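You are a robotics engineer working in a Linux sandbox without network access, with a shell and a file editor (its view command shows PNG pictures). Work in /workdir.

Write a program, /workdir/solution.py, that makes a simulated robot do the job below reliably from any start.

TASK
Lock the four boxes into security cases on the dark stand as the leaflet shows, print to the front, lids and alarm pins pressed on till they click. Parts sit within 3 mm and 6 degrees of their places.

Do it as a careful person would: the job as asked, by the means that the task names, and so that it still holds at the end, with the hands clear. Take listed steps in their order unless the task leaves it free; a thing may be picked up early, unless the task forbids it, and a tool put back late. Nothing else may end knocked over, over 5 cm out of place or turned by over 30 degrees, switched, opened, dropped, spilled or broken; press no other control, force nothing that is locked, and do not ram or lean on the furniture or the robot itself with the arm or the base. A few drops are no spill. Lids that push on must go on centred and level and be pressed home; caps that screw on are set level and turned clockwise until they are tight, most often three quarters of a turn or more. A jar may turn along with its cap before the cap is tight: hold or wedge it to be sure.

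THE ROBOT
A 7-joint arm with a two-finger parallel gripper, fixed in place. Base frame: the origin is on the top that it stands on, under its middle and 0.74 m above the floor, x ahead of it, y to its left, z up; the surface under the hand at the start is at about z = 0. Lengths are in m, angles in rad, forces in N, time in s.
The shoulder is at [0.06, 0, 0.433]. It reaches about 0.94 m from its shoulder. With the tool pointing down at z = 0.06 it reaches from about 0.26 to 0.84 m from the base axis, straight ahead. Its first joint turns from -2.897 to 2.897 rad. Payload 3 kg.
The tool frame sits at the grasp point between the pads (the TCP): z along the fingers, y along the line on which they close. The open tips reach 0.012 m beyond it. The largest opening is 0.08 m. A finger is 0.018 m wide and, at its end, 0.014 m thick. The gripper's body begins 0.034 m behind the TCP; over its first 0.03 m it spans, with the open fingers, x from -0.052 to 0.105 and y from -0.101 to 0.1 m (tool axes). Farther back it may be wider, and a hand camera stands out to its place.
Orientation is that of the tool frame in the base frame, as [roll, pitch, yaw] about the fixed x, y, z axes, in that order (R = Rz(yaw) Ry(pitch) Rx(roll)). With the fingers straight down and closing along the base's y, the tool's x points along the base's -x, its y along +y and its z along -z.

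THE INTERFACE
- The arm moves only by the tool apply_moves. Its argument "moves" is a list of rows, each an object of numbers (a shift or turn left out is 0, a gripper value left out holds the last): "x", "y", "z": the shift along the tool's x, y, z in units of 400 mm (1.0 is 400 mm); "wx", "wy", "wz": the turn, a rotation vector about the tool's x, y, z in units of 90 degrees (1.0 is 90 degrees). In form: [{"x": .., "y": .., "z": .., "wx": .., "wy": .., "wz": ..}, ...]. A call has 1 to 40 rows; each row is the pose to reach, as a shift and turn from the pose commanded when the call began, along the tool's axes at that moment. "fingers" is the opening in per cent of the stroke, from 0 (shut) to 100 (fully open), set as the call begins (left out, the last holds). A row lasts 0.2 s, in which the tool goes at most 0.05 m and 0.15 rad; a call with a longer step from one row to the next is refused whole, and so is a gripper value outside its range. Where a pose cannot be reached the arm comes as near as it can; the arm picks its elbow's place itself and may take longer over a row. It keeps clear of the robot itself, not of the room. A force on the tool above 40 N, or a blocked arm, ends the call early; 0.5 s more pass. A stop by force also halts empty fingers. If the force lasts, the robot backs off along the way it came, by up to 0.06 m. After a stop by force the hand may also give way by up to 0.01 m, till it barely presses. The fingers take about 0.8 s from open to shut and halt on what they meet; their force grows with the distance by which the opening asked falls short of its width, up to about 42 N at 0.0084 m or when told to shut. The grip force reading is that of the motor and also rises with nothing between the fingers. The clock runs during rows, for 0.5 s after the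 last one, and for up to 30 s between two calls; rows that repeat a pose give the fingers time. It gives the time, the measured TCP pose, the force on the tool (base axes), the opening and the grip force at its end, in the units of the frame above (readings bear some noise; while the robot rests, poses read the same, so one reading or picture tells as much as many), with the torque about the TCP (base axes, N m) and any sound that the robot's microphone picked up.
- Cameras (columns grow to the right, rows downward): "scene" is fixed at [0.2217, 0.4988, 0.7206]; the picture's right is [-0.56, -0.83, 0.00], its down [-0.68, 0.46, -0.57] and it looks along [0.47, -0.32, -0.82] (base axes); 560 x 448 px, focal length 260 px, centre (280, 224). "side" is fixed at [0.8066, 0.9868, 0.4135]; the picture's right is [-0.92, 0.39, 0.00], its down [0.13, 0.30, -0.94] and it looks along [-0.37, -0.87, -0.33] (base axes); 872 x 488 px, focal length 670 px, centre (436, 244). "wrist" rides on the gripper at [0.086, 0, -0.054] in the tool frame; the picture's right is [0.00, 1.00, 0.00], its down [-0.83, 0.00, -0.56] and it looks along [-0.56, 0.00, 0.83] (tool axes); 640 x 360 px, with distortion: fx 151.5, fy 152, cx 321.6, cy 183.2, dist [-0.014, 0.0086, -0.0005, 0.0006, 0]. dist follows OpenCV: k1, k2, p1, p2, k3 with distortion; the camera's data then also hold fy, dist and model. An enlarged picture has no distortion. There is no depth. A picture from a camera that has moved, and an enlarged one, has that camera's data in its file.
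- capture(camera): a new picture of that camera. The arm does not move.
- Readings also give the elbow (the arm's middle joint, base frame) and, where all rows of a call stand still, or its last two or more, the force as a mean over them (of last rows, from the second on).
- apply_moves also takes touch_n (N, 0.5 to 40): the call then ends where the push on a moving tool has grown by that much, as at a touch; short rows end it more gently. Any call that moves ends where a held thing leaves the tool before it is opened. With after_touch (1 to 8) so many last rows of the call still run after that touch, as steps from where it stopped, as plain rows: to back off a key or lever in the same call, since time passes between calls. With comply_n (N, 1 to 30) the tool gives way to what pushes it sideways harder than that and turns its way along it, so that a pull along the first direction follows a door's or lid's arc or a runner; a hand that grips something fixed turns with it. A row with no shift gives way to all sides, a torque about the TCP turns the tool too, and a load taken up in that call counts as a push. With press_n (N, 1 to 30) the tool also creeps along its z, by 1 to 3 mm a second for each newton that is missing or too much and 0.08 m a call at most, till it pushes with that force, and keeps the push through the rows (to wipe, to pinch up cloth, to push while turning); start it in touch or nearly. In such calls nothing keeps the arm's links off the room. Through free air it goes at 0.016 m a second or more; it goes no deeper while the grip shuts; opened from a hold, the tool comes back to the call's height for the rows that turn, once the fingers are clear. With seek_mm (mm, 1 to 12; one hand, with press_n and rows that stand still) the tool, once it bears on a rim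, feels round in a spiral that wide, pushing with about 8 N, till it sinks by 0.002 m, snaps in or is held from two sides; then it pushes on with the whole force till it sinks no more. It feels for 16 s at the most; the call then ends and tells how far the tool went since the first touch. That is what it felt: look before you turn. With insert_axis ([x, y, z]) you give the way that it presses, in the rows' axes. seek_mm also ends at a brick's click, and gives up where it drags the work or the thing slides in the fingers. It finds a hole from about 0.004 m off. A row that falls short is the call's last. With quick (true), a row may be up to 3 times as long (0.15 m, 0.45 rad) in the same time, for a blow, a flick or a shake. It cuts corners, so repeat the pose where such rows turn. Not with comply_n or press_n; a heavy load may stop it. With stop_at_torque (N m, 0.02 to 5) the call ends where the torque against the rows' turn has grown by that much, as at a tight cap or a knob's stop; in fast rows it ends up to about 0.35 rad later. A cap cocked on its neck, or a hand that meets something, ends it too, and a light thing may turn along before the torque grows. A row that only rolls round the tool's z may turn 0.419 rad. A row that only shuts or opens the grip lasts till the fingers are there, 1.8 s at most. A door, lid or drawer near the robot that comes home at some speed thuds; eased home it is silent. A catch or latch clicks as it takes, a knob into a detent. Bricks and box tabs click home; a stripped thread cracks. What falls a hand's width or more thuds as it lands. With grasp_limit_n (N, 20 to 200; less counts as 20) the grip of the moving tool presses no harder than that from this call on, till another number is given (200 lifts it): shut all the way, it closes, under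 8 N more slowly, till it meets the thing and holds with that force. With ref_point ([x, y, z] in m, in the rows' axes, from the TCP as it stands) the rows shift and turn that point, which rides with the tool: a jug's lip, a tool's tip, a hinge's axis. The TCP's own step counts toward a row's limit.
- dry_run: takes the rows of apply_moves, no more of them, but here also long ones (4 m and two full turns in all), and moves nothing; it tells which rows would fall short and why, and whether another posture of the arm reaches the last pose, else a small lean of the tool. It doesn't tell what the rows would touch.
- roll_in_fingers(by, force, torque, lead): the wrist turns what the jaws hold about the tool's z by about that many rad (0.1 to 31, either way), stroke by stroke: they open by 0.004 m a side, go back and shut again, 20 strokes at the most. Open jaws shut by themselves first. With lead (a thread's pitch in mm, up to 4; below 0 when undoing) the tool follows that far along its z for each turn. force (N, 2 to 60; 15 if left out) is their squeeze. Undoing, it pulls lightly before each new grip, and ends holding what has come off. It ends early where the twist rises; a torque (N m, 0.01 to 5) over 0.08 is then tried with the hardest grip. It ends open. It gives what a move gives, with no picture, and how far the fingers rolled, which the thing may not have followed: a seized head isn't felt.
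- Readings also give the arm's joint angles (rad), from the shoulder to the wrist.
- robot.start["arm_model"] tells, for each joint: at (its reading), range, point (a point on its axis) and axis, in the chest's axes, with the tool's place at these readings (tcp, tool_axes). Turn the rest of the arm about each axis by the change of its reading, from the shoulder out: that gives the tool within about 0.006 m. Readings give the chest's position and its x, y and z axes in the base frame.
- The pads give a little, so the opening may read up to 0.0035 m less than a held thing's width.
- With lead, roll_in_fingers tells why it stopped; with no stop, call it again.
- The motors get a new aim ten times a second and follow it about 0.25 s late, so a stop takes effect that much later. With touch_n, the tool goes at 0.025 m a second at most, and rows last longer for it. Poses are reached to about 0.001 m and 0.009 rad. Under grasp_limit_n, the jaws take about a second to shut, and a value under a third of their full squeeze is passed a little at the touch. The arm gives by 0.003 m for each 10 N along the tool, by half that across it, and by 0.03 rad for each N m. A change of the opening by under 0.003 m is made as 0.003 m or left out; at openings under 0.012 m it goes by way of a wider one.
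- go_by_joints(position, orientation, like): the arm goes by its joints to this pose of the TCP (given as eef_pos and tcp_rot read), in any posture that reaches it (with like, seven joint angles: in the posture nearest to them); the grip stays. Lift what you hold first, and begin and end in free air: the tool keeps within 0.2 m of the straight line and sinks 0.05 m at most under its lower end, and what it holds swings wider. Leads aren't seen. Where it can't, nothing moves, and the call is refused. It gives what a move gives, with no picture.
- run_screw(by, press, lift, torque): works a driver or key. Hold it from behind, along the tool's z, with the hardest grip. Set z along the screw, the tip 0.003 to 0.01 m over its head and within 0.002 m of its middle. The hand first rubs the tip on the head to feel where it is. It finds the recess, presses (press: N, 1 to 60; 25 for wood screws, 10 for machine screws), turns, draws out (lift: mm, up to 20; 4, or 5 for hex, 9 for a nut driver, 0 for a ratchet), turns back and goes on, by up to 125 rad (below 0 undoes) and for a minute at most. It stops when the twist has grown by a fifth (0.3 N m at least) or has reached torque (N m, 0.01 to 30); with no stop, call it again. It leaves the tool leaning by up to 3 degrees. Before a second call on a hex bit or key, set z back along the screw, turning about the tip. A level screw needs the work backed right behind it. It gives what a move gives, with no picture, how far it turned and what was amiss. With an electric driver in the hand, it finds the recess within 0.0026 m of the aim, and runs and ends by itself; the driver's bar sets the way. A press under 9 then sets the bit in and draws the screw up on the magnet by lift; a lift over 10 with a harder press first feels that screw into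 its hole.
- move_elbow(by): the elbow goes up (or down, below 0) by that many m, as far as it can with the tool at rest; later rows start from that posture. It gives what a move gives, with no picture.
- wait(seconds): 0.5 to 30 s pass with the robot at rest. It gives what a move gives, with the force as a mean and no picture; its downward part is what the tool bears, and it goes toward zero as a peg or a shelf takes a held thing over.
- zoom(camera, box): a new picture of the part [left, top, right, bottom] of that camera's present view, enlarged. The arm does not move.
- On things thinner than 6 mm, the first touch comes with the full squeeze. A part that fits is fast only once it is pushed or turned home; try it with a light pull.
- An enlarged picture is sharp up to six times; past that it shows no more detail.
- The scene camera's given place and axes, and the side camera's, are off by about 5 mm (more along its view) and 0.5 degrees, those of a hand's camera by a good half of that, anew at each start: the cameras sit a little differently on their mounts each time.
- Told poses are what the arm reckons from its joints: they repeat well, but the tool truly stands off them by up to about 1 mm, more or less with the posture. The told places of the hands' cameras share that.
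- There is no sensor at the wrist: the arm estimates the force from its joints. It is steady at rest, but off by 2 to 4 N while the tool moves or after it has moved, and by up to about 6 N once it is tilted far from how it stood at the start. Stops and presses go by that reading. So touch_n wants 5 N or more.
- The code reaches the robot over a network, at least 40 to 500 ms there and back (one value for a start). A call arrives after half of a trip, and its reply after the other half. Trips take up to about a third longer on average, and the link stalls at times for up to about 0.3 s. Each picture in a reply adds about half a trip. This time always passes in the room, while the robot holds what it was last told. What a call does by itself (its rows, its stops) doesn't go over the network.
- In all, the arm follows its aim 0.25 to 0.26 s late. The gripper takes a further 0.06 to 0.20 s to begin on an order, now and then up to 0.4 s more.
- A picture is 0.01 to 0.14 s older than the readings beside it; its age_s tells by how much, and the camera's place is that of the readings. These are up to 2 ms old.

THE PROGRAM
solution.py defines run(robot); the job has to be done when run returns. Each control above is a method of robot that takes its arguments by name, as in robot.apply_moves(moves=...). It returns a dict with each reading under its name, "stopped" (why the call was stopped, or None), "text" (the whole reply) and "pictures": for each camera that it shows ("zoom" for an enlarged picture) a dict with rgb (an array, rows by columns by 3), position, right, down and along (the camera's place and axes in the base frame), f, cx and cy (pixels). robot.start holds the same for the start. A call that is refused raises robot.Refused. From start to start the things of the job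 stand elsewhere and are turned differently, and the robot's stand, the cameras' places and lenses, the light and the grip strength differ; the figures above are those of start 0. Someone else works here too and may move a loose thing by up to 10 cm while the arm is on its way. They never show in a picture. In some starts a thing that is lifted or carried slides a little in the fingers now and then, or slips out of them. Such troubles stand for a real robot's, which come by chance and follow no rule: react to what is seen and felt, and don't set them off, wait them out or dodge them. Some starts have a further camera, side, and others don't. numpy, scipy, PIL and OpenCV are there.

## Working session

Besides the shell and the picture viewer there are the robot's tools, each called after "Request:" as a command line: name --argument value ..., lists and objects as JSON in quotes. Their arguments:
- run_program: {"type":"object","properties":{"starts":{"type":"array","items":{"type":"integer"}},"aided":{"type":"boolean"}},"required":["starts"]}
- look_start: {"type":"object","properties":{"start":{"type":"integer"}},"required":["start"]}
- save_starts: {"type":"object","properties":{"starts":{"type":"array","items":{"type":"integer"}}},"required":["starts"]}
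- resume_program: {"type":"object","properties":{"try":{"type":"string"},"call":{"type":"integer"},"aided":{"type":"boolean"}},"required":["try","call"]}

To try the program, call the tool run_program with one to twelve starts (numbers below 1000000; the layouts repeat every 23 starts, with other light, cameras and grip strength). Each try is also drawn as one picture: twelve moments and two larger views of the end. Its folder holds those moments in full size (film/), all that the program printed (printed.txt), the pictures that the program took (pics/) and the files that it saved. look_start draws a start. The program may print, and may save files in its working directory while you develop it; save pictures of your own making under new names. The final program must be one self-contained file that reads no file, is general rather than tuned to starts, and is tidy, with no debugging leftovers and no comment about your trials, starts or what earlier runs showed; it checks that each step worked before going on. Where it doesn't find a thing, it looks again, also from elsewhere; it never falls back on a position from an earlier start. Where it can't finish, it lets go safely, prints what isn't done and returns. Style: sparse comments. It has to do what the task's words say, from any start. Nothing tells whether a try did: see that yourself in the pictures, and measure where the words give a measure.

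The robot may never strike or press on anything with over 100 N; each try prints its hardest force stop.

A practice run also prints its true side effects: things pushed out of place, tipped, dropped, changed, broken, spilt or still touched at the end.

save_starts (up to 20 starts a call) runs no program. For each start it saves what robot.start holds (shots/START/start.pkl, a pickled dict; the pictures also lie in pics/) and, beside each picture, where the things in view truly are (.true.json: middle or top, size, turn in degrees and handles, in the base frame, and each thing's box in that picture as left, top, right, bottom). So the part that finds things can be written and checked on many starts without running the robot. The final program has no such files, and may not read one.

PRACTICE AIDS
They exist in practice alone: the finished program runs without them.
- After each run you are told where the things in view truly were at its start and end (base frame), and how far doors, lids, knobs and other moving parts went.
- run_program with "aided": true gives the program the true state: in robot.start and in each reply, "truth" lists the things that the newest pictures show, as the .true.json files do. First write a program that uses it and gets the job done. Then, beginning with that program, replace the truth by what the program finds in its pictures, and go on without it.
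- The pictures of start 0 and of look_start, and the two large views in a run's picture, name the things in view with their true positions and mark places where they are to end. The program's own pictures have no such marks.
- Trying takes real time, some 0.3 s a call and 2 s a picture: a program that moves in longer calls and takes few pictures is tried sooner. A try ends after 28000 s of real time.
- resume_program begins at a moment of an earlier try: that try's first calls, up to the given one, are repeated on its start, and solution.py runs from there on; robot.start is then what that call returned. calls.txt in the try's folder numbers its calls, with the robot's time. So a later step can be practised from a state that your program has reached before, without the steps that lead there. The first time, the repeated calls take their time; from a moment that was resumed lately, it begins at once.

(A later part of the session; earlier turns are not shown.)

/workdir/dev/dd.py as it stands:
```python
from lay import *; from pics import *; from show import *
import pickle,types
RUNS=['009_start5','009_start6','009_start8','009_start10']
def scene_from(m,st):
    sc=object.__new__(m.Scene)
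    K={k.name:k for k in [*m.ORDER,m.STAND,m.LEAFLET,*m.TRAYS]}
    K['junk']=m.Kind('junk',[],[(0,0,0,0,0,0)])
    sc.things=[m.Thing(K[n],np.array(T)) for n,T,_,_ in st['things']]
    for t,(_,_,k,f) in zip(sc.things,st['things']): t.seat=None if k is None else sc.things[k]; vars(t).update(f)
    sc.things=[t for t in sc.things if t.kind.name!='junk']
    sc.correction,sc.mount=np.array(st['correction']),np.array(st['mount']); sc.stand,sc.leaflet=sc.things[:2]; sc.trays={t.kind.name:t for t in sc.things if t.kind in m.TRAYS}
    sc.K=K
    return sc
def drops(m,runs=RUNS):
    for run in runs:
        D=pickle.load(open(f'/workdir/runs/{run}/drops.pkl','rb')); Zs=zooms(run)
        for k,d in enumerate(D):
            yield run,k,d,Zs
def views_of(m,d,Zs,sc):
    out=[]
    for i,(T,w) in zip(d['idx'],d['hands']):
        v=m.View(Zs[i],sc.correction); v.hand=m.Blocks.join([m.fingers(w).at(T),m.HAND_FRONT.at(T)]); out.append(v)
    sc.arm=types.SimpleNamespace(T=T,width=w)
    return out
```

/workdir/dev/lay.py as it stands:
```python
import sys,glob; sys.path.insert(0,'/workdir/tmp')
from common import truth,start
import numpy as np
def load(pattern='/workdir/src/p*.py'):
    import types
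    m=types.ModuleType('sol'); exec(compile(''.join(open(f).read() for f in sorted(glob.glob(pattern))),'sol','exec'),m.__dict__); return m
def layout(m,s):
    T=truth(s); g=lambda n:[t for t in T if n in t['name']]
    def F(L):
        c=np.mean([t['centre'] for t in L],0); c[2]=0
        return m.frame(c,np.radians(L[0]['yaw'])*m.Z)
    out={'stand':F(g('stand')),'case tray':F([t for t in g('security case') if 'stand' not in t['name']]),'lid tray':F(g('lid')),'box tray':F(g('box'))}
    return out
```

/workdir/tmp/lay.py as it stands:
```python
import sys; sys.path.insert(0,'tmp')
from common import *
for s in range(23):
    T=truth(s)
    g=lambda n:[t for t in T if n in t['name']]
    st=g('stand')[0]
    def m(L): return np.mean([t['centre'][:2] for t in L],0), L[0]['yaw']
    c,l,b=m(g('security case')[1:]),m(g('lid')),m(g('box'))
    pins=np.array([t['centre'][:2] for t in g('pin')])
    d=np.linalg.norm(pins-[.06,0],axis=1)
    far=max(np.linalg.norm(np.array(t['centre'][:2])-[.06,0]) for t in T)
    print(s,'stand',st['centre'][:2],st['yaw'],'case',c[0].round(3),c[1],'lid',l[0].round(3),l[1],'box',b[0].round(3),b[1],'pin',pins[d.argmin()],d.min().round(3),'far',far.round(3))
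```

```bash
cd /workdir; cat src/p8_scene.py
```

```text
# ---------------------------------------------------------------- what is where

# How far a thing may be from where it is thought to be: shifts and turns in its own axes, or the tool's.
STANDING = (.007, .007, .0008, .004, .004, .1)
SHIFTED = (.012, .012, .0008, .004, .004, .1)
FAR_OFF = (.02, .02, .0008, .004, .004, .1)
LYING = (.006, .006, .002, .02, .02, .06)
FIRM = (.0022, .0012, .0022, .004, .004, .004)
SLID = (.009, .0012, .009, .012, .03, .012)
SEATED = (.002, .002, .001, .004, .004, .03)
SNUG = (.002, .002, .0015, .015, .015, .03)
PLACED = (.003, .003, .008, .05, .05, .05)
RESTING = (.007, .007, .0015, .002, .002, .014)
ROUGH = (.012, .012, .004, .01, .01, .08)
LEAFLET_PLACE = np.array([.1, .1, 0])
FAINT, SEEN, SURE = .34, .5, .62


def square(centre, half, height=0):
    return np.array([(centre[0] + x, centre[1] + y, height) for x in (-half, 0, half) for y in (-half, 0, half)])


class Scene:
    """The things on the table and the cameras that see them."""

    def __init__(self, robot, arm):
        self.robot, self.arm, self.things, self.correction = robot, arm, [], np.eye(4)
        self.furniture = Blocks.join([TABLE, PLATE, CEILING])
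        self.mount = inv(arm.T) @ View(robot.start['pictures']['wrist']).T

    def add(self, kind, T, seat=None):
        self.things.append(Thing(kind, T, seat))
        return self.things[-1]

    def shift(self, thing, T):
        change = T @ inv(thing.T)
        for other in self.family(thing):
            other.T = change @ other.T

    def lose(self, part):
        for thing in self.family(part):
            thing.lost, thing.fitted, thing.seat = True, False, None

    def known(self, *without):
        return [t for t in self.things if t not in without and not t.lost]

    def room(self, *without):
        return Blocks.join([self.furniture] + [t.kind.hull.at(t.T) for t in self.known(*without)])

    def hiders(self, view, *without):
        return Blocks.join([view.hand] + [t.kind.solids.at(t.T) for t in self.known(*without)])

    def family(self, root):
        return [t for t in self.things if t.within(root)]

    def group(self, root):
        return Kind.group([(t.kind, inv(root.T) @ t.T) for t in self.family(root)])

    def corners(self, things):
        return np.concatenate([t.kind.hull.at(t.T).corners() for t in things])

    def fence(self, roots):
        """Puts the wall, with the brackets of its shelf, behind these things and behind the hand."""
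        yaw = np.angle(sum(np.exp(1j * yaw_of(t.T)) for t in roots))
        middle = frame(np.mean([t.T[:3, 3] for t in roots], 0), yaw * Z)
        ahead = np.r_[[t.T[:3, 3] + .22 * middle[:3, 1] for t in roots], HAND.at(self.arm.T).corners()]
        self.wall = middle @ frame((place(inv(middle), ahead)[:, 1].max() + .03) * Y)
        self.furniture = Blocks.join([TABLE, PLATE, CEILING, WALLS.at(self.wall)])

    def bench(self, step):
        """Points all over the part of the table that the job takes up."""
        grid = [(x, y, 0) for x in np.arange(-.5, .501, step) for y in np.arange(-.1, -.65, -step)]
        return place(self.wall, np.array(grid))

    def free_spots(self):
        """A few bare places on the table, in easy reach."""
        spots, standing = self.bench(.02), Blocks.join([MOUNT] + [t.kind.hull.at(t.T) for t in self.known()])
        space = np.min([standing.distances(spots + z * Z).min(1) for z in (.005, .06, .12, .2)], 0)
        cost = (2 * squeeze(space, .035, .13) + (np.linalg.norm(spots - SHOULDER * X, axis=1) / .15 - 3.1) ** 2
                + np.linalg.norm(spots - self.stand.T[:3, 3], axis=1))
        chosen = []
        while len(chosen) < 3 and np.isfinite(cost.min()):
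            chosen.append(spots[cost.argmin()])
            cost[np.linalg.norm(spots - chosen[-1], axis=1) < .1] = np.inf
        return chosen

    def look(self, points, margin=.012):
        """An enlarged picture of these points from the hand camera."""
        arm, lens = self.arm, self.robot.start['pictures']['wrist']
        size = np.array(lens['rgb'].shape[1::-1])
        local = place(inv(arm.T @ self.mount), points.reshape(-1, 3))
        depth = np.maximum(local[:, 2:], .02)
        uv = (lens['cx'], lens['cy']) + lens['f'] * local[:, :2] / depth
        rim = lens['f'] * margin / depth
        low, high = (uv - rim).min(0).clip(0, size), (uv + rim).max(0).clip(0, size)
        half = np.maximum((high - low) / 2, size / 8)
        centre = ((low + high) / 2).clip(half, size - half)
        reply = self.robot.zoom(camera='wrist', box=np.r_[centre - half, centre + half].tolist())
        return View(reply['pictures']['zoom'], self.correction, Blocks.join([fingers(arm.width), HAND_FRONT]).at(arm.T))

    def look_at(self, thing):
        return self.look(self.corners([thing]))

    def go_and_see(self, points, room, earlier=(), facing=0 * Z):
        """Takes the hand camera to where it sees these points from near by, and from a new side."""
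        options, middle, hiders = [], (points.min(0) + points.max(0)) / 2, self.room()
        yaws, tilts = np.arange(12) * np.pi / 6, np.arange(-.9, .6, .24)
        for yaw, tilt, distance in itertools.product(yaws, tilts, (.16, .22, .3, .4, .5, .6)):
            T = frame(turn=yaw * Z) @ frame(turn=(np.pi + tilt) * Y)
            T[:3, 3] = middle - place(T @ self.mount, distance * unit(Z - .2 * Y))
            camera = T @ self.mount
            local, side = place(inv(camera), points), unit(camera[:3, 3] - middle)
            slope = local[:, :2] / np.maximum(local[:, 2:], 1e-3)
            missed = (np.abs(slope[:, 0]) > 1.5) | (slope[:, 1] < -1.1) | (slope[:, 1] > .35)
            missed |= hiders.hide(camera[:3, 3], points + .003 * Z)
            repeated = sum(6 * max(side @ unit(v.T[:3, 3] - middle) - .8, 0)
                           + .4 * max(1.6 - apart(v.T, camera)[1], 0) for v in earlier)
            options.append((T, 6 * missed.mean() + 2 * distance - side[2] - 2 * abs(side @ facing) + repeated))
        T, cost = map(np.array, zip(*options))
        extra, q = best_posture(T[:, None], room)
        cost += .5 * extra + squeeze(Blocks.join([HAND, fingers(STROKE)]).at(T).gap(room), .025, .04)
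        cost += .08 * np.nan_to_num(np.abs(q[:, 0] - self.arm.q)).max(1)
        for k in cost.argsort()[:min(np.isfinite(cost).sum(), 3)]:
            with contextlib.suppress(NoWay):
                return self.arm.travel(T[k], q[k, 0], 0, room)
        raise NoWay('no place to look from')

    def accept(self, thing, T, score):
        """Takes a fit over if it is good enough; the more it surprises, the better it has to be."""
        corners = thing.kind.hull.corners()
        moved = np.linalg.norm(place(T, corners) - place(thing.T, corners), axis=1).mean()
        if good := score > np.interp(moved, (.0025, .008), (FAINT, SEEN)):
            self.shift(thing, T)
        return good

    def find(self, view, thing, spread=STANDING):
        """Brings a thing's pose up to date if the view shows it about where it was."""
        pivot = thing.T
        if thing.T[2, 2] < .995:
            spread, pivot = LYING, frame(thing.middle())
        elif thing.kind is PIN:
            spread = (*spread[:5], 1e-3)
        hiders = self.hiders(view, thing).near(np.linspace(view.T[:3, 3], thing.T[:3, 3], 6), .16)
        return self.accept(thing, *locate(view, thing.kind, thing.T, spread, hiders, pivot))

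    def stays(self, view, part):
        """Whether a fitted part is still in its place; what is in a case stays with the case."""
        if part.seat is not self.stand:
            return True
        return locate(view, part.kind, part.T, SEATED, self.hiders(view, part))[1] > FAINT

    def find_held(self, view, part, trust):
        """Brings the held part's pose up to date; it counts as unmoved unless another fits better by the trust."""
        kind, tool, expected = part.kind, self.arm.T, part.T
        clues = Clues(view, kind, self.known(part))
        hiders = clues.hiders.near(np.linspace(view.T[:3, 3], expected[:3, 3], 6), .16)
        leans = tool @ frame(turn=np.outer(np.arange(-.25, .26, .05), Y)) @ inv(tool) @ expected
        fits = [locate(view, kind, expected, FIRM, hiders, tool)]
        fits += [locate(view, kind, T, SLID, hiders, tool) for T in leans]
        merits = [score - .3 * apart(T, expected)[1] + (2 * clues.contrast(kind, T) if kind.patches else 0)
                  for T, score in fits]
        T, score = fits[np.argmax(merits + trust * np.eye(len(fits))[0])]
        if kind.patches:
            # A box's distance shows poorly, but what slides in the fingers goes down rather than sideways.
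            pad = place(inv(expected) @ tool, .004 * Z)
            ray, shift = unit(place(T, pad) - view.T[:3, 3]), place(T, pad) - place(expected, pad)
            T = frame(ray * np.clip(-shift[:2] @ ray[:2] / (ray[:2] @ ray[:2] + .04), -.0045, .002)) @ T
        return self.accept(part, T, score)

    def align(self, views, root):
        """Brings up to date the pose of a thing and all that sits in it, taken as one piece."""
        group, family = self.group(root), self.family(root)
        T, score = max((locate(v, group, root.T, RESTING, self.hiders(v, *family)) for v in views), key=lambda f: f[1])
        if score > SEEN and len(views) > 1:
            sightings = [s for v in views if (s := Sighting(v, group, T, self.hiders(v, *family))).share]
            x = adjust(sightings, lambda x: [T @ frame(x[:3], x[3:])] * len(sightings),
                       np.array(RESTING) / 2, np.zeros(6))
            T = T @ frame(x[:3], x[3:])
        return self.accept(root, T, score)

    def calibrate(self, views):
        """Finds how the hand camera sits on its mount, from the fingers and from views of the level stand."""
        marks, tool, nothing, far = finger_marks(self.arm.width), self.arm.T, Blocks.of(), views[-1]
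        near = self.look(place(tool, marks.edges))
        pads = locate(near, marks, tool, (.008, .008, .008, .001, .001, .001), nothing)[0]
        first = inv(near.T) @ tool @ inv(pads) @ near.T
        seen = locate(far, STAND, self.stand.T, (.016, .016, .012, .02, .02, .06), self.hiders(far, self.stand))[0]
        level = far.T @ first @ inv(far.T) @ seen
        level = frame(level[:3, 3] * (1, 1, 0), yaw_of(level) * Z)
        sightings = [Sighting(near, marks, pads, nothing)]
        sightings += [Sighting(v, STAND, seen, self.hiders(v, self.stand)) for v in views]
        if not all(s.share for s in sightings):
            return False

        def poses(x):
            undo, stand = inv(frame(x[:3], x[3:6])), level @ frame(x[6:9], x[9:12])
            placed = [tool, *frame(x[12:].reshape(-1, 3)) @ stand]
            return [s.view.T @ undo @ inv(s.view.T) @ T for s, T in zip(sightings, placed)]

        sigma = np.array([.004] * 3 + [.007] * 3 + [.005, .005, .0007, .0007, .0007, .02] + [.0004] * 3 * len(views))
        x = adjust(sightings, poses, sigma, np.r_[first[:3, 3], 0 * sigma[3:]], (9, 7, 5, 3, 2, 1.5, 1.5))
        if min(s.score(T) for s, T in zip(sightings, poses(x))) < SEEN:
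            return False
        change = frame(x[:3], x[3:6])
        self.correction, self.stand.T = self.correction @ change, level @ frame(x[6:9], x[9:12])
        for view in views:
            view.T = view.T @ change
        return True

    def seek(self, root, views, centre, radius, swing=np.pi, least=SEEN):
        """Searches the views for a thing together with what sits in it; gives how well it was seen."""
        if root.kind is LEAFLET:
            front = self.trays['lid tray'].T
            centre, radius, yaws = place(front, LEAFLET_PLACE), .13, yaw_of(front) + np.arange(-.3, .31, .06)
        else:
            yaws = yaw_of(root.T) + np.arange(-swing, swing, .087)
        group, fits = self.group(root), [(root.T, 0)]
        for view in views:
            for T in search(view, group, centre * (1, 1, 0), radius, yaws):
                T, score = locate(view, group, T, ROUGH, view.hand)
                if group.hull.at(T).gap(MOUNT) > -.015:
                    fits.append((T, score * min(2 * Sighting(view, group, T, view.hand).share, 1) ** .5))

        def backing(T, score):
            """A fit counts for more where other views agree with it."""
            return score + sum(max(s - .3, 0) for S, s in fits
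                               if S is not T and (np.array(apart(S, T)) < (.03, .1)).all())

        T, score = max(fits, key=lambda fit: backing(*fit))
        # The leaflet's four straight sides fit by chance more easily than the other things' edges.
        score -= .2 * (root.kind is LEAFLET)
        if score > least:
            self.shift(root, frame(T[:3, 3] * (1, 1, 0), yaw_of(T) * Z))
        return score

    def spot(self, root, views, centre, radius):
        """Whether the views show a thing anywhere; a faint find is looked at again, enlarged."""
        score = self.seek(root, views, centre, radius, least=FAINT)
        if FAINT < score < SURE:
            return self.seek(root, [self.look(self.corners(self.family(root)), .04)], root.T[:3, 3], .04) > SEEN
        return score >= SURE

    def survey(self):
        """Finds the stand, the trays with their parts and the leaflet, and calibrates the hand camera."""
        arm, layer = self.arm, TABLE.at(frame(.27 * Z))
        self.stand, self.leaflet, self.trays = self.add(STAND, np.eye(4)), self.add(LEAFLET, np.eye(4)), {}
        for kind in TRAYS:
            self.trays[kind.name] = tray = self.add(kind, np.eye(4))
            for part, spot in kind.parts:
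                self.add(part, frame(spot), tray)
        arm.rise(max(.32 - arm.T[2, 3], .001))
        missing = roots = [self.stand, *self.trays.values()]
        views = [View(p) for p in self.robot.start['pictures'].values()]
        spots = np.array([(x, y, 0) for x in np.arange(-.3, .9, .05) for y in np.arange(-.9, .91, .05)])
        spots = spots[(np.linalg.norm(spots, axis=1) < .9) & (MOUNT.distances(spots).min(1) > .08)]
        centre, radius = .15 * X, .84
        while missing := [t for t in missing if not self.spot(t, views, centre, radius)]:
            if found := [t for t in roots if t not in missing]:
                self.fence(found)
            spots = spots[[all(np.linalg.norm(spot - t.T[:3, 3]) > .17 for t in found) for spot in spots]]
            if not len(spots):
                raise Trouble('not found: ' + ', '.join(t.kind.name for t in missing))
            centre, radius = spots[np.linalg.norm(spots - (found[0].T if found else arm.T)[:3, 3], axis=1).argmin()], .4
            spots, views = spots[np.linalg.norm(spots - centre, axis=1) > .17], []
            with contextlib.suppress(NoWay):
                self.go_and_see(square(centre, .22), Blocks.join([self.furniture, layer]))
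                views = [self.look(square(centre, .22), .1)]
        self.fence(roots)
        aloft = Blocks.join([self.furniture, layer])
        tried, good, self.leaflet.T = [], [], self.trays['lid tray'].T @ frame(LEAFLET_PLACE)
        while len(good) < 2 and len(tried) < 5:
            self.go_and_see(self.corners(self.known(self.leaflet) if good else [self.stand]), aloft, tried)
            tried.append(self.look(self.corners([self.stand]), .05))
            if self.seek(self.stand, tried[-1:], self.stand.T[:3, 3], .12) > SEEN and self.calibrate(good + tried[-1:]):
                good.append(tried[-1])
        if not good:
            raise Trouble('the stand is not seen well')
        self.review(aloft, tried[-1:])

    def review(self, room, views=()):
        """Looks at everything again, from other sides if need be; parts that are not in their places count as lost."""
        views, todo = list(views), self.known()
        for attempt in range(3):
            if attempt or not views:
                self.go_and_see(self.corners([t for t in todo if t.kind is not LEAFLET] or todo), room, views)
            for root in [t for t in self.known() if t.seat is None and any(u.within(t) for u in todo)]:
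                family = self.family(root)
                view = self.look(self.corners(family), .1 if root.kind is LEAFLET else .03)
                if root in todo and not root.kind.zones:
                    if self.seek(root, [view], root.T[:3, 3], .03, .2) < SURE:
                        reach, swing = (.25, np.pi) if attempt and root.kind in TRAYS and len(family) > 2 else (.13, .8)
                        wide = self.look(self.corners(family), reach)
                        if self.seek(root, [wide], root.T[:3, 3], reach, swing) < SEEN:
                            continue
                        view = self.look(self.corners(family), .03)
                    todo.remove(root)
                todo = [t for t in todo
                        if not (t in family and (self.stays(view, t) if t.fitted else self.find(view, t)))]
            views.append(view)
            if not todo:
                break
        for thing in todo:
            if thing.kind.zones and not (thing.fitted and thing.root() in todo):
                self.lose(thing)

    def height(self, centre, reach):
        corners = self.corners(self.known(self.leaflet))
        return corners[np.linalg.norm((corners - centre)[:, :2], axis=1) < reach, 2].max(initial=0)

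    def go_aloft(self):
        """Lifts the hand; gives the room with a layer over the table for things whose places are in doubt."""
        arm, hand = self.arm, Blocks.join([HAND, fingers(self.arm.width)])
        layer = max(self.height(0, 2) + .025, .135)
        arm.rise(max(layer + .03 - hand.at(arm.T).corners()[:, 2].min(), .002))
        return Blocks.join([self.room(), TABLE.at(frame(min(layer, hand.at(arm.T).corners()[:, 2].min() - .02) * Z))])

    def track_down(self, part):
        """Searches for a lost part round the place where it last was, and then farther out."""
        last, found = part.middle() * (1, 1, 0), []
        around = sorted(self.bench(.25), key=lambda c: np.linalg.norm(c - last))
        for centre in [last] + [c for c in around if MOUNT.distances(c).min() > .075][:8]:
            with contextlib.suppress(NoWay):
                found += self.search_round(part, centre, self.go_aloft())
            if any(score > .55 for _, score in found):
                break
        T, score = max(found, key=lambda f: f[1], default=(None, 0))
        if score < .45:
            return False
        part.T, part.lost, part.stray = T, False, True
        return True

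    def search_round(self, part, centre, room, radius=.19):
        """Poses, with their scores, in which a lost part seems to lie: low down first, then on top of things."""
        kind, views, found = part.kind, [], []
        for _ in range(3):
            self.go_and_see(square(centre, .11, .02), room, views)
            views.append(self.look(square(centre, .14, .02), .04))
        for root in [self.stand, *self.trays.values()]:
            if np.linalg.norm(root.T[:3, 3] - centre) < radius + .13:
                self.align(views, root)
        clues, top = [Clues(v, kind, self.known()) for v in views], self.height(centre, radius)
        solids = Blocks.join([TABLE, MOUNT] + [t.kind.solids.at(t.T) for t in self.known()])
        for ceiling in (.045, top + .008)[:1 + int(top > .04)]:
            T, score = hunt(clues, kind, solids, centre, radius, ceiling, [])
            if score > FAINT:
                found.append(self.confirm(kind, T, clues, room, solids))
                if found[-1][1] > .55:
                    break
        return found

    def confirm(self, kind, T, earlier, room, solids):
        """Looks at a likely pose from close by; at a box from more sides, till its print is plain."""
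        views, plain = [], True
        while len(views) < 2 or not plain and len(views) < 5:
            points = kind.hull.at(T).corners()
            self.go_and_see(points, room, views, T[:3, 1] * bool(kind.patches and views))
            views.append(self.look(points, .03))
            if len(views) > 1:
                clues = [Clues(v, kind, self.known()) for v in views]
                T, _ = hunt(earlier + clues, kind, solids, points.mean(0), .05, max(points[:, 2].min(), 0) + .015, [T])
                score = credit(clues, kind, T)[1] * (soundness(kind, T, solids) > .3)
                if kind.patches and score > .4:
                    T, plain = right_way_up(clues, kind, T)
        return T, score
```

```bash
cd /workdir; cat src/p5_sight.py src/p4_grips.py src/p1_geometry.py
```

```text
# ---------------------------------------------------------------- fitting edges in pictures

class View:
    """An enlarged, hence undistorted, picture, with the pose of its camera and where the hand was."""

    def __init__(self, picture, correction=np.eye(4), hand=Blocks.of()):
        u, _, v = np.linalg.svd(np.c_[picture['right'], picture['down'], picture['along']])
        self.T = axes(*(u @ v).T, picture['position']) @ correction
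        self.rgb, self.f, self.hand = picture['rgb'], picture['f'], hand
        self.centre = np.array([picture['cx'], picture['cy']]) - .5
        self.image = cv2.GaussianBlur(np.sqrt(self.rgb.astype(np.float32) + 12), (0, 0), .9)
        self.field, self.noise = edge_field(self.image)

    def pixels(self, local):
        return self.centre + self.f * local[..., :2] / np.maximum(local[..., 2:], 1e-3)

    def project(self, T, points):
        return self.pixels(place(inv(self.T) @ T, points))

    def holds(self, uv, margin=4):
        return ((uv > margin) & (uv < np.array(self.rgb.shape[1::-1]) - 1 - margin)).all(-1)

    def edges_near(self, uv, along, reach):
        """The likeliest edge across each point: its offset in pixels, and a weight."""
        normal, steps = along @ [[0, 1], [-1, 0]], np.arange(-reach - 1, reach + 1.01, .5)
        line = uv[:, None] + steps[:, None] * normal[:, None]
        profile = np.mean([read(self.image, line + k * along[:, None], cv2.INTER_CUBIC)
                           for k in (-3, -1.5, 0, 1.5, 3)], 0)
        slope = np.linalg.norm(profile[:, 2:] - profile[:, :-2], axis=2) / self.noise
        before, at, after, steps = slope[:, :-2], slope[:, 1:-1], slope[:, 2:], steps[2:-2]
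        merit = ((at >= after) & (at > before)) * at / (at + 4) * np.exp(-(steps / reach) ** 2)
        k = np.arange(len(uv)), merit.argmax(1)
        between = (before[k] - after[k]) / np.minimum(before[k] - 2 * at[k] + after[k], -1e-6) / 4
        return steps[k[1]] + between.clip(-.5, .5), normal, (merit[k] > 0) * at[k] ** 2 / (at[k] ** 2 + 9)


def read(image, uv, how=cv2.INTER_LINEAR):
    table = uv.reshape(len(uv), -1, 2).astype(np.float32)
    return cv2.remap(image, table, None, how, borderMode=cv2.BORDER_REPLICATE).reshape(uv.shape[:-1] + (-1,))


def edge_field(image):
    """Edge directions as vectors at the doubled angle, of a length up to 1, and the level of the grain."""
    gy, gx = np.gradient(image, axis=(0, 1))
    xx, xy, yy = dot(gx, gx), dot(gx, gy), dot(gy, gy)
    tensor = cv2.GaussianBlur(np.dstack([xx - yy, 2 * xy, xx + yy]), (0, 0), .7)
    noise = max(np.sqrt(np.quantile(tensor[..., 2], .35)), .012)
    return tensor[..., :2] / (tensor[..., 2:] + 9 * noise ** 2), noise


def doubled(along):
    return np.stack([along[..., 1] ** 2 - along[..., 0] ** 2, -2 * along[..., 0] * along[..., 1]], -1)


def dots(edges, step):
    """Points along edges, and the edges' directions there."""
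    run = edges[:, 1] - edges[:, 0]
    counts = np.maximum(np.linalg.norm(run, axis=1) // step, 1).astype(int)
    which = np.repeat(np.arange(len(edges)), counts)
    fractions = np.concatenate([(np.arange(n) + .5) / n for n in counts])
    return edges[which, 0] + run[which] * fractions[:, None], unit(run[which])


def outline(kind, eye):
    side = unit(np.cross(Z, eye))
    limbs = [[z * Z + r * s * side for z in ends] for r, *ends in kind.rounds for s in (1, -1)]
    return np.concatenate([kind.edges, np.reshape(limbs, (-1, 2, 3))])


class Sighting:
    """The edge points of a thing that a view should show."""

    def __init__(self, view, kind, T, hiders):
        eye = place(inv(T), view.T[:3, 3])
        self.step = max(.001, 4 * np.linalg.norm(eye) / view.f)
        points, ways = dots(outline(kind, eye), self.step)
        uv = view.project(T, points)
        # An edge that is seen nearly end on keeps only as many points as its length in the picture calls for.
        spans = np.linalg.norm(view.project(T, points + self.step * ways) - uv, axis=1)
        facing = ~kind.solids.hide(eye, points) & (np.diff(np.cumsum(np.minimum(spans / 3, 1)).round(), prepend=0) > 0)
        seen = facing & view.holds(uv) & ~hiders.hide(view.T[:3, 3], place(T, points))
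        self.view, self.points, self.ways = view, points[seen], ways[seen]
        self.share = seen.sum() / facing.sum() if seen.sum() >= 12 else 0

    def trace(self, T):
        uv = self.view.project(T, self.points)
        return uv, unit(self.view.project(T, self.points + 1e-4 * self.ways) - uv)

    def score(self, T):
        """How well the picture's edges lie along the thing's: near 0 by chance, 1 at best."""
        if not self.share:
            return 0
        uv, along = self.trace(T)
        return dot(read(self.view.field, uv), doubled(along)).mean()


def adjust(sightings, poses, sigma, x, reaches=(3, 2, 1.5)):
    """Refines the parameters x, where poses(x) gives a pose for each sighting and sigma their prior spread."""
    for reach in reaches:
        rows = []
        nudged = [poses(x + dx) for dx in 1e-5 * np.eye(len(x))]
        for k, (s, T) in enumerate(zip(sightings, poses(x))):
            uv, along = s.trace(T)
            offset, normal, weight = s.view.edges_near(uv, along, reach)
            moved = s.view.project(np.array([n[k] for n in nudged]), s.points)
            rows.append((dot(moved - uv, normal).T / 1e-5, offset, weight))
        J, offset, weight = map(np.concatenate, zip(*rows))
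        step = np.zeros(len(x))
        for _ in range(6):
            w = weight / (1 + ((J @ step - offset) / (.3 * reach)) ** 2) / 2
            step = np.linalg.solve(J.T @ (J * w[:, None]) + np.diag(sigma ** -2), J.T @ (w * offset) - x / sigma ** 2)
        x = x + step
    return x


def locate(view, kind, T, spread, hiders, pivot=None):
    """Best pose of a thing near T, and its score; spread bounds the shifts and turns in the pivot's axes."""
    pivot, spread = T if pivot is None else pivot, np.array(spread)
    rest = inv(pivot) @ T

    def pose(x):
        return pivot @ frame(x[..., :3], x[..., 3:]) @ rest

    first = Sighting(view, kind, T, hiders)
    if not first.share:
        return T, 0
    thin = slice(None, None, len(first.points) // 250 + 1)
    points, (uv, along) = first.points[thin], (a[thin] for a in first.trace(T))
    travel = np.linalg.norm(view.project(pose(np.diag(spread)), points) - uv, axis=-1).mean(1)
    grain = next(g for g in 2.5 * 1.15 ** np.arange(40) if np.prod(2 * (travel // g) + 1) < 5000)
    grid = [np.arange(-n, n + 1) * s / (n + .5) for n, s in zip(travel // grain, spread)]
    grid = np.stack(np.meshgrid(*grid), -1).reshape(-1, 6)
    field = cv2.GaussianBlur(view.field, (0, 0), .35 * grain)
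    merit = dot(read(field, view.project(pose(grid), points)), doubled(along)).mean(1)
    found = []
    for _ in range(3):
        x = grid[merit.argmax()]
        merit[np.linalg.norm((grid - x) / spread * travel, axis=1) < 2.2 * grain] = -1
        sighting = Sighting(view, kind, pose(x), hiders)
        if sighting.share:
            x = adjust([sighting], lambda x: [pose(x)], spread / 2, x, (grain, 2, 1.5))
            found.append((pose(x), sighting.score(pose(x))))
    return max(found, key=lambda f: f[1], default=(T, 0))


def search(view, group, centre, radius, yaws, cell=.004):
    """Likely level poses of a group within the radius of the centre, best first."""
    points, ways = dots(group.tops, 2.5 * cell)
    points, ways = points[np.abs(ways[:, 2]) < .3], ways[np.abs(ways[:, 2]) < .3]
    n, rim = int(radius / cell), int(np.linalg.norm(points[:, :2], axis=1).max() / cell) + 2
    ticks = np.arange(-n - rim, n + rim + 1) * cell
    ground = np.stack(np.broadcast_arrays(ticks[None] + centre[0], ticks[:, None] + centre[1], 0), -1)
    image = cv2.GaussianBlur(view.image, (0, 0), max(.3 * view.f * cell / np.linalg.norm(view.T[:3, 3] - centre), .3))
    levels, level_of = np.unique(np.round((points[:, 2] + centre[2]) / cell) * cell, return_inverse=True)
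    fields = [edge_field(read(image, uv))[0] * view.holds(uv)[..., None]
              for uv in (view.project(np.eye(4), ground + level * Z) for level in levels)]
    found = []
    for yaw in yaws:
        T, total = frame(turn=yaw * Z), 0
        cells = np.round(place(T, points)[:, :2] / cell).astype(int) + rim
        for (i, j), way, level in zip(cells, doubled(place(T, ways)).astype(np.float32), level_of):
            total = total + fields[level][j:j + 2 * n + 1, i:i + 2 * n + 1] @ way
        j, i = np.unravel_index(total.argmax(), total.shape)
        found.append((total[j, i], frame(ground[j + rim, i + rim] + centre[2] * Z, yaw * Z)))
    best = []
    for _, T in sorted(found, key=lambda f: -f[0]):
        if all(apart(T, B)[0] > .015 or apart(T, B)[1] > .3 for B in best):
            best.append(T)
    return best[:3]


def finger_marks(width):
    """The edges of the pads that the hand camera sees, in the tool frame."""
    near, far, back, tip = .0094, -.0079, PAD_BACK, .0107
    marks = np.array([((near, .0093, -.0035), (near, .0093, .009)), ((near, .01425, -.0035), (near, .01425, .009)),
                      ((near, .001, back), (near, .007, back)), ((far, .001, back), (far, .007, back)),
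                      ((.008, .0081, back), (-.008, .0081, back)), ((near, .0098, tip), (near, .0132, tip))])
    marks += width / 2 * Y
    return Kind('fingers', np.concatenate([marks, marks * (1, -1, 1)]), [])


# ---------------------------------------------------------------- choosing a grip

def face_grips(kind, bounds, closing, dips, face):
    """Tool poses, widths and costs for fingers that reach over one face of a zone."""
    low, high = np.reshape(bounds, (3, 2)).T
    size, across, topmost = high - low, np.cross(closing, face), face[2] > .5
    room = max(np.abs(across) @ size / 2 - PAD_HALF, 0)
    offsets = np.linspace(-room, room, 2 * int(room / (.008 if topmost else .016) + .6) + 1) if room > .004 else [0]
    tilts = np.radians(np.arange(-56, 57, 7) if topmost else np.arange(-54, 55, 9))
    middle, width = (low + high) / 2 + face * size / 2, closing @ size
    for side, tilt, offset, dip in itertools.product((1, -1), tilts, offsets, dips):
        z, y = np.sin(tilt) * across - np.cos(tilt) * face, side * closing
        tcp = middle + offset * across + (TIP * np.cos(tilt) + PAD_HALF * abs(np.sin(tilt)) - dip) * face
        x = np.cross(y, z)
        cost = ((dips[0] - dip) * 60 + max(width - .06, 0) * 40 + .3 * (not topmost)
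                + (.15 * (1 - x[0]) if kind is not PIN else 1. * (dips[0] < .01)))
        if kind.hue:
            # How a box or pin leans in the fingers shows only if the camera sees one of its sides.
            eye = place(axes(x, y, z, tcp), CAMERA[:3, 3]) - (low + high) / 2
            cost += 1.5 * (1 - np.clip((np.abs(eye) - size / 2)[:2].max() / np.linalg.norm(eye) / .3, 0, 1)) ** 2
        yield axes(x, y, z, tcp), width, cost


class Grips:
    """Ways to set the hand on a part: tool poses in the part's frame, with width, opening and cost."""

    def __init__(self, kind, found, play):
        self.kind = kind
        self.T, self.width, self.cost = (np.array(column) for column in zip(*found))
        self.opening = np.minimum(self.width + play, STROKE)

    @staticmethod
    def holding(kind):
        faces = (Z, X, -Z) if kind is PIN else (Z, X, Y, -X, -Y, -Z)
        found = [grip for bounds, closings, dips in kind.zones for k in closings for face in faces
                 if not face[k] and bounds[2 * k + 1] - bounds[2 * k] < STROKE - .006
                 for grip in face_grips(kind, bounds, np.eye(3)[k], dips, face)]
        T, width, _ = (np.array(column) for column in zip(*found))
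        own = np.minimum(fingers(width + .002).at(T).gap(kind.hull) + .004, HAND.at(T).gap(kind.hull))
        return Grips(kind, itertools.compress(found, own > .004), .012)

    @staticmethod
    def pressing(kind):
        """Shut fingertips on the middle of the part's top."""
        top, found = 2 * kind.hull.half[0, 2] * Z, []
        for yaw, tilt in itertools.product(np.arange(24) * np.pi / 12, np.radians(np.arange(-42, 43, 7))):
            T = frame(turn=yaw * Z) @ frame(turn=(np.pi + tilt) * Y)
            T[:3, 3] = top - place(T, np.array([PAD_HALF * np.sign(round(-T[2, 0], 3)), 0, TIP]))
            found.append((T, 0, 0))
        return Grips(kind, found, 0)

    @staticmethod
    def sliding():
        """The fingers in two of the stand's pockets, on the web between them."""
        front, back = ROWS['wide'] + HALVES['wide'][1] + PLAY, ROWS['tall'] - HALVES['tall'][1] - PLAY
        found = [grip for x in COLUMNS for grip in face_grips(STAND, (x, x, front, back, 0, STAND_TOP), Y, (.011,), Z)]
        return Grips(STAND, [grip for grip in found if grip[0][2, 2] < -.95], .01)

    def rate(self, T, rise, room, most, handicap=0, count=3000):
        """For each grip that costs under the most: its cost on the part at T, the tool's pose and the posture."""
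        spins = 1 if self.kind is not PIN or not self.width.any() else 18 if most < 1.5 and T[2, 2] > .99 else 40
        tools = (T @ frame(turn=np.outer(np.arange(spins), 2 * np.pi / spins * Z)))[None] @ self.T[:, None]
        tilt = np.arccos(np.clip(-tools[..., 2, 2], -1, 1))
        lever = np.cross(tools[..., :3, 3] - place(T, self.kind.hull.T[0, :3, 3]), tools[..., :3, 1])[..., 2]
        cost = (tilt ** 2 + (lever / .05) ** 2 + 3 * np.maximum(-tools[..., 2, 0] - .3, 0)) / 2
        cost += squeeze(1.15 - tilt, 0, .15)
        prior, q = (self.cost + handicap)[:, None] + cost, np.zeros(cost.shape + (7,))

        def cheapest(n):
            cost[(cost + prior >= most) | (cost + prior > np.sort(cost + prior, None)[:n][-1])] = np.inf
            return np.isfinite(cost)

        if (tried := cheapest(4 * count)).any():
            cost[tried] += hand_cost(tools[tried], self.opening[tried.nonzero()[0]], room)
        if (tried := cheapest(count)).any():
            extra, run = best_posture(raised(tools[tried][:, None], np.array([0, rise])), room)
            overhung = np.isinf(hand_cost(raised(tools[tried], .025), self.opening[tried.nonzero()[0]], room))
            cost[tried], q[tried] = np.where(overhung, np.inf, cost[tried] + extra), run[:, 0]
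        best = np.arange(len(cost)), cost.argmin(1)
        return cost[best], tools[best], q[best]


def hand_cost(T, opening, room):
    """Cost of the hand's nearness to the room, for tool poses T."""
    if len(T) > BATCH:
        return np.concatenate([hand_cost(T[k:k + BATCH], opening[k:k + BATCH], room) for k in range(0, len(T), BATCH)])
    body = HAND.at(T).gap(room.near(T[..., :3, 3], .19))
    tips = fingers(opening).at(T).gap(room.near(T[..., :3, 3], .08))
    plate = HAND.at(T).gap(PLATE)
    return squeeze(body, .003, .012) + .3 * squeeze(tips, .0008, .0015) + .5 * squeeze(plate, .016, .025)
"""Locks the four boxes into security cases: cases, boxes, lids, pins, in the leaflet's order.

Things are found by fitting their edges in the pictures. In each thing's own frame x points to
the right as seen from the front, y to the back and z up. Lengths are in m.
"""
import contextlib
import itertools

import cv2
import numpy as np
from scipy.spatial.transform import Rotation

X, Y, Z = np.eye(3)
SIDES = np.array([X, Y, Z, -X, -Y, -Z])


class Trouble(Exception):
    """A step that did not work."""


class NoWay(Trouble):
    """A place that the arm cannot get to."""


class Moved(Trouble):
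    """A thing that is not where it was."""


# ---------------------------------------------------------------- geometry

def frame(shift=(0, 0, 0), turn=(0, 0, 0)):
    shift, turn = np.broadcast_arrays(np.asarray(shift, float), np.asarray(turn, float))
    T = np.zeros(shift.shape[:-1] + (4, 4))
    T[..., :3, :3] = Rotation.from_rotvec(turn.reshape(-1, 3).copy()).as_matrix().reshape(T[..., :3, :3].shape)
    T[..., :3, 3], T[..., 3, 3] = shift, 1
    return T


def axes(x, y, z, origin):
    T = np.zeros(np.shape(x)[:-1] + (4, 4))
    T[..., :3, :] = np.stack(np.broadcast_arrays(x, y, z, origin), -1)
    T[..., 3, 3] = 1
    return T


def inv(T):
    return np.linalg.inv(T)


def place(T, points):
    return points @ np.swapaxes(T[..., :3, :3], -1, -2) + (T[:3, 3] if T.ndim == 2 else T[..., None, :3, 3])


def raised(T, height):
    return frame(np.multiply.outer(height, Z)) @ T


def turn_of(T):
    return Rotation.from_matrix(T[:3, :3]).as_rotvec()


def yaw_of(T):
    return np.arctan2(T[1, 0] - T[0, 1], T[0, 0] + T[1, 1])


def apart(A, B):
    """Distance and angle between two poses."""
    return np.linalg.norm(A[:3, 3] - B[:3, 3]), np.linalg.norm(turn_of(inv(A) @ B))


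def dot(a, b):
    return (a * b).sum(-1)


def unit(v):
    return v / np.maximum(np.linalg.norm(v, axis=-1, keepdims=True), 1e-12)


class Blocks:
    """Oriented boxes, each a centre frame and half sizes."""

    def __init__(self, T, half):
        self.T, self.half = T, half

    @staticmethod
    def of(*bounds):
        b = np.reshape(bounds, (-1, 3, 2)).astype(float)
        return Blocks(frame(b.mean(2)), (b[..., 1] - b[..., 0]) / 2)

    @staticmethod
    def join(many):
        many = [Blocks.of(), *many]
        return Blocks(np.concatenate([b.T for b in many]), np.concatenate([b.half for b in many]))

    def at(self, T):
        return Blocks(T[..., None, :, :] @ self.T, self.half)

    def corners(self):
        return place(self.T, self.half[:, None] * np.array(list(itertools.product((-1, 1), repeat=3)))).reshape(-1, 3)

    def near(self, points, reach):
        keep = self.distances(points.reshape(-1, 3)).min(0) < reach
        return Blocks(self.T[keep], self.half[keep])

    def distances(self, points):
        """Signed distance of each point (..., 3) from each box."""
        local = np.einsum('...ni,...nij->...nj', points[..., None, :] - self.T[..., :3, 3], self.T[..., :3, :3])
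        out = np.abs(local) - self.half
        return np.linalg.norm(np.maximum(out, 0), axis=-1) + np.minimum(out.max(-1), 0)

    def gap(self, other):
        """Least gap between these boxes (in any number of poses) and the others, by separating axes."""
        M = inv(self.T)[..., None, :, :] @ other.T
        R, t = M[..., :3, :3], M[..., :3, 3, None]
        Q, a, b = np.abs(R), self.half[..., None, :, None], other.half[:, None, :]
        p, q = [1, 2, 0], [2, 0, 1]
        own = (np.abs(t) - a)[..., 0] - (Q * b).sum(-1)
        theirs = np.abs((R * t).sum(-2)) - (Q * a).sum(-2) - other.half
        crossed = (np.abs(t[..., q, :] * R[..., p, :] - t[..., p, :] * R[..., q, :])
                   - a[..., p, :] * Q[..., q, :] - a[..., q, :] * Q[..., p, :]
                   - b[..., p] * Q[..., q] - b[..., q] * Q[..., p])
        crossed = np.where(Q < .99, crossed / np.sqrt(np.maximum(1 - Q ** 2, .01)), -1)
        gaps = np.maximum(np.maximum(own, theirs).max(-1), crossed.max((-1, -2)))
        return gaps.min((-1, -2), initial=1)

    def hide(self, eye, points, slack=.0003):
        """Which points lie behind a box as seen from the eye."""
        back = inv(self.T)
        start = place(back, eye[None])
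        way = place(back, points) - start
        way[np.abs(way) < 1e-9] = 1e-9
        half = self.half[:, None] - slack
        t0, t1 = (-half - start) / way, (half - start) / way
        enter, leave = np.minimum(t0, t1).max(-1), np.maximum(t0, t1).min(-1)
        return ((enter < leave) & (enter < 1) & (leave > 0)).any(0)
```

```bash
cd /workdir; ls runs/037_start244 | head; grep -v "^ *$" runs/037_start244/log.txt | sed -n 1,400p | cut -c1-220 | grep -n -i -E "advance|hunt|trouble|slip|lid|confirm" | head -120; cat dev/rehunt.py; cat dev/view.py | head -60
```

```text
calls.txt
film
film.png
log.txt
pics
printed.txt
rec.pkl
solution.py
states.pkl
35:  see[None] lid tray 0.50 [ 1.9 -3.6  0.   0.4 -0.3 -1.2] f216 [374.1 470.7   0. ] -100.3
36:  see[None] lid tray 0.32 [ 3.9  1.5  0.2 -0.6  0.1  6.9] f216 [377.3 476.1   0.2] 79.6
37:  see[None] lid tray 0.26 [-1.8  1.6 -0.2 -0.2 -0.5  7.1] f216 [239.6 761.8  -0.2] -89.9
38:  see[None] lid tray 0.63 [ 1.9  0.9  2.5 -0.7  0.8 -0. ] f152 [378.5 465.9   2.5] -100.2
39:  see[None] lid tray 0.28 [ 5.3  2.   0.7 -0.3  0.8 51.8] f152 [414.6 450.4   0.7] -102.3
40:  see[None] lid tray 0.33 [-11.5   3.7   0.3   0.1  -0.1 -43.8] f152 [417.2 460.9   0.3] 81.7
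41:  see[None] lid tray 0.68 [-0.1  1.6 -1.  -3.1 -3.2 14.7] f670 [371.6 467.8  -1. ] -99.4
42:  see[None] lid tray 0.43 [ -2.2  -1.1  -1.6  -0.8   2.5 -34.7] f670 [188.9 454.2  -1.6] -92.3
43:  see[None] lid tray 0.25 [-7.4  8.1  1.5 -2.4  4.  17.6] f670 [217.8 732.7   1.5] 90.2
44:  see[3] lid tray 0.87 [ 3.7  1.6  2.   3.1  0.9 14.7] f432 [379.  466.8   2. ] -100.0
45:  see[3] lid tray 0.36 [ 3.4 -0.8  0.   1.2 -2.8 11.8] f432 [383.6 473.9   0. ] 80.4
46:  see[3] lid tray 0.23 [ 2.4 -8.2  2.  -0.6  0.7 69.5] f432 [389.6 459.4   2. ] -106.8
91:  see[14] lid tray 0.80 [ 1.8 -0.7 -0.8  6.8  0.6 22.3] f546 [378.  465.2  -0.8] -100.2
92:  see[14] lid tray 0.20 [ -9.5 -10.   -0.4  -0.2  -1.2  74. ] f546 [389.3 467.3  -0.4] -107.2
93:  see[14] wide lid 0.81 [-0.8 -0.1 -0.   0.1  0.   2.2] f546 [351.7 545.4  12. ] -100.1
94:  see[14] wide lid 0.83 [-0.3 -0.1 -0.   0.1  0.1  3.3] f546 [329.5 421.9  12. ] -100.0
95:  see[14] tall lid 0.85 [ 0.1 -0.3  0.1  0.  -0.1  3.1] f546 [430.1 530.4  12.1] -100.1
96:  see[14] tall lid 0.85 [-0.5 -0.1  0.  -0.   0.1 -2.9] f546 [408.2 407.9  12. ] -100.4
98:== advance after call 19
118:== advance after call 34
138:== advance after call 49
139:pick wide lid cost 0.12 tcp [ 8.  0. 15.] x [ 0.99 -0.   -0.12] ASIDE up [0. 0. 1.] at [215. 718.  23.]
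141:  see[21] wide lid 0.63 [ 0.8  0.2 -0.7 -0.  -0.5 -0.4] f443 [329.5 421.1  11.3] -100.1
149:  held[22] wide lid 0.60 [0.5 1.  0.5 0.1 0.4 0.4] True
155:  see[23] wide lid 0.74 [-0.2 -0.7 -0.8 -0.2 -0.6 -4.3] f395 [213.7 718.6  21.4] 179.4
157:== advance after call 63
179:== advance after call 80
199:== advance after call 95
218:== advance after call 109
237:== advance after call 123
257:== advance after call 138
280:== advance after call 155
281:pick wide lid cost 0.16 tcp [-16.   0.  15.] x [0.99 0.   0.12]
284:  see[42] wide lid 0.71 [ 1.9 -0.3 -0.4  0.   0.1  6.2] f391 [351.1 543.6  11.6] -99.8
291:PRINT the part slipped out of the fingers
293:== advance after call 163
295:search_round wide lid [351. 544.   0.]
305:  see[43] lid tray 0.76 [ 0.4 -0.7 -0.8 -0.1  0.  -1.4] f283 [377.2 464.9  -0.8] -100.3
306:  see[44] lid tray 0.75 [-0.7  0.8 -0.5  0.2 -0.1 -0.4] f242 [379.  465.7  -0.5] -100.3
307:  see[45] lid tray 0.73 [-0.5 -0.7 -1.1 -0.2  0.  -0.6] f292 [377.4 465.8  -1.1] -100.3
308:  HUNT [43, 44, 45] wide lid 0.65 at [350. 546.  17.] up [ 0.01  0.09 -1.  ] ceil 0.045 cpu 31
311:  HUNT [43, 44, 45, 46, 47] wide lid 0.83 at [352. 546.  18.] up [-0.    0.05  1.  ] ceil 0.023 cpu 21
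313:== advance after call 174
334:  see[51] wide lid 0.82 [ 0.6  0.9  0.  -0.2  0.1 -0.8] f449 [215.3 718.9  22.2] 179.4
335:  see[52] lid tray 0.75 [-0.3  0.5 -1.5  0.8 -1.8 24.8] f581 [378.2 465.3  -1.5] -100.4
336:  see[52] lid tray 0.17 [-0.3 -8.2  1.9  2.  -1.3 73.3] f581 [397.5 457.6   1.9] -87.6
337:  see[52] tall lid 0.84 [-0.1 -0.7 -0.   0.1  0.  -2.9] f581 [429.9 530.6  12. ] -100.4
338:  see[52] tall lid 0.83 [-0.4 -0.7 -0.1  0.1 -0.1  2.3] f581 [407.7 408.5  11.9] -100.4
339:  see[53] wide lid 0.86 [ 0.   0.9 -0.  -0.3  0.  -0.8] f603 [352.8 545.4  11.1] -99.8
341:== advance after call 182
342:regrasp wide lid direct inf
344:pick wide lid cost 0.20 tcp [-15.  -0.  19.] x [ 0.99 -0.01  0.17] ASIDE up [0. 0. 1.] at [ -6. 474.   7.]
347:  see[54] wide lid 0.69 [ 1.1 -1.  -0.2 -0.1 -0.2  2.9] f429 [351.7 544.5  10.9] -99.6
355:  held[55] wide lid 0.81 [-1.1  0.3  4.5 -0.9 50.9  3.8] True
360:  see[56] wide lid 0.85 [ 1.2 -2.4 -0.2  0.  -0.7  3. ] f358 [ -8.2 474.5   6.8] -138.0
361:== advance after call 197
362:pick wide lid cost 0.07 tcp [ 0.  0. 14.] x [1. 0. 0.]
364:  see[57] wide lid 0.80 [-0.3 -0.  -0.5  0.  -0.5  0.8] f375 [ -8.  474.8   6.3] -138.0
371:PRINT the part slipped out of the fingers
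373:== advance after call 204
375:search_round wide lid [ -8. 474.   0.]
382:  HUNT [58, 59, 60] wide lid 0.73 at [ -8. 480.  11.] up [ 0.02 -0.1  -0.99] ceil 0.045 cpu 30
385:  HUNT [58, 59, 60, 61, 62] wide lid 0.72 at [ -8. 480.  10.] up [ 0.04 -0.05 -1.  ] ceil 0.016 cpu 20
387:== advance after call 215
"""rehunt.py RUN [first index...]: replays the hunts of a run"""
from dd import *
import time
m=load(); np.set_printoptions(suppress=True,linewidth=200)
def hunts(run):
    R=[r for r in recs(run) if 'hunt' in r]; Zs=zooms(run); G=[]
    for r in R:
        if G and G[-1][0]['T'] is r['T']: G[-1].append(r)
        else: G.append([r])
    for g in G:
        sc=scene_from(m,g[0]['state']); kind=sc.K[g[0]['kind']]
        views=[m.View(Zs[r['index']],r['correction'],m.Blocks(*r['hand'])) for r in g]
        yield g,sc,kind,views
if __name__=='__main__':
    ims=[]
    for g,sc,kind,views in hunts(sys.argv[1]):
        if sys.argv[2:] and str(g[0]['index']) not in sys.argv[2:]: continue
        t0=time.time(); clues=[m.Clues(v,kind,sc.known()) for v in views]
        solids=m.Blocks.join([m.TABLE,m.MOUNT]+[t.kind.solids.at(t.T) for t in sc.known()])
        T,score=m.hunt(clues,kind,solids,*(g[0]['hunt']+([],))[:4])
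        f=lambda T:(str((m.place(T,kind.hull.T[0,:3,3])*1e3).round())+' up '+str(T[2,:3].round(2)))
        print([r['index'] for r in g],kind.name,f"was {g[0]['score']:.2f}",f(g[0]['T']),f'now {score:.2f}',f(T),f'gap {kind.hull.at(T).gap(solids)*1e3:.1f} cpu {time.time()-t0:.0f}',flush=True)
        ims+=[label(overlay(m,c.view,[(kind,T,c.hiders)],S=1),f"{r['index']} {score:.2f}") for c,r in zip(clues[:2],g)]
    sheet(ims[:8],'/workdir/tmp/a.png',2)
    import resource; print('MB',resource.getrusage(resource.RUSAGE_SELF).ru_maxrss//1024)
"""view.py RUN index...  : the program's zooms with its fits"""
from lay import *; from pics import *; from show import *
m=load(); KINDS={k.name:k for k in [*m.CASES.values(),*m.BOXES.values(),*m.LIDS.values(),m.PIN,m.STAND,m.LEAFLET,*m.TRAYS]}
Zs=zooms(sys.argv[1]); R=recs(sys.argv[1]); ims=[]
for a in sys.argv[2:]:
    i=int(a.rstrip('r')); rs=[r for r in R if r['index']==i]
    v=m.View(Zs[i],rs[0]['correction'] if rs else np.eye(4))
    ims.append(label(overlay(m,v,[] if a[-1]=='r' else [(m.Kind('',r['edges'],m.Blocks(*r['solids']),rounds=r['rounds']),r['R'],m.Blocks(*r['hiders'])) for r in rs if r['score']>float(__import__('os').environ.get('TH',0))][-12:],S=1),f'{i} '+' '.join(f"{r['kind']} {r['score']:.2f}" for r in rs[-3:])))
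sheet(ims,'/workdir/tmp/a.png',2)
```

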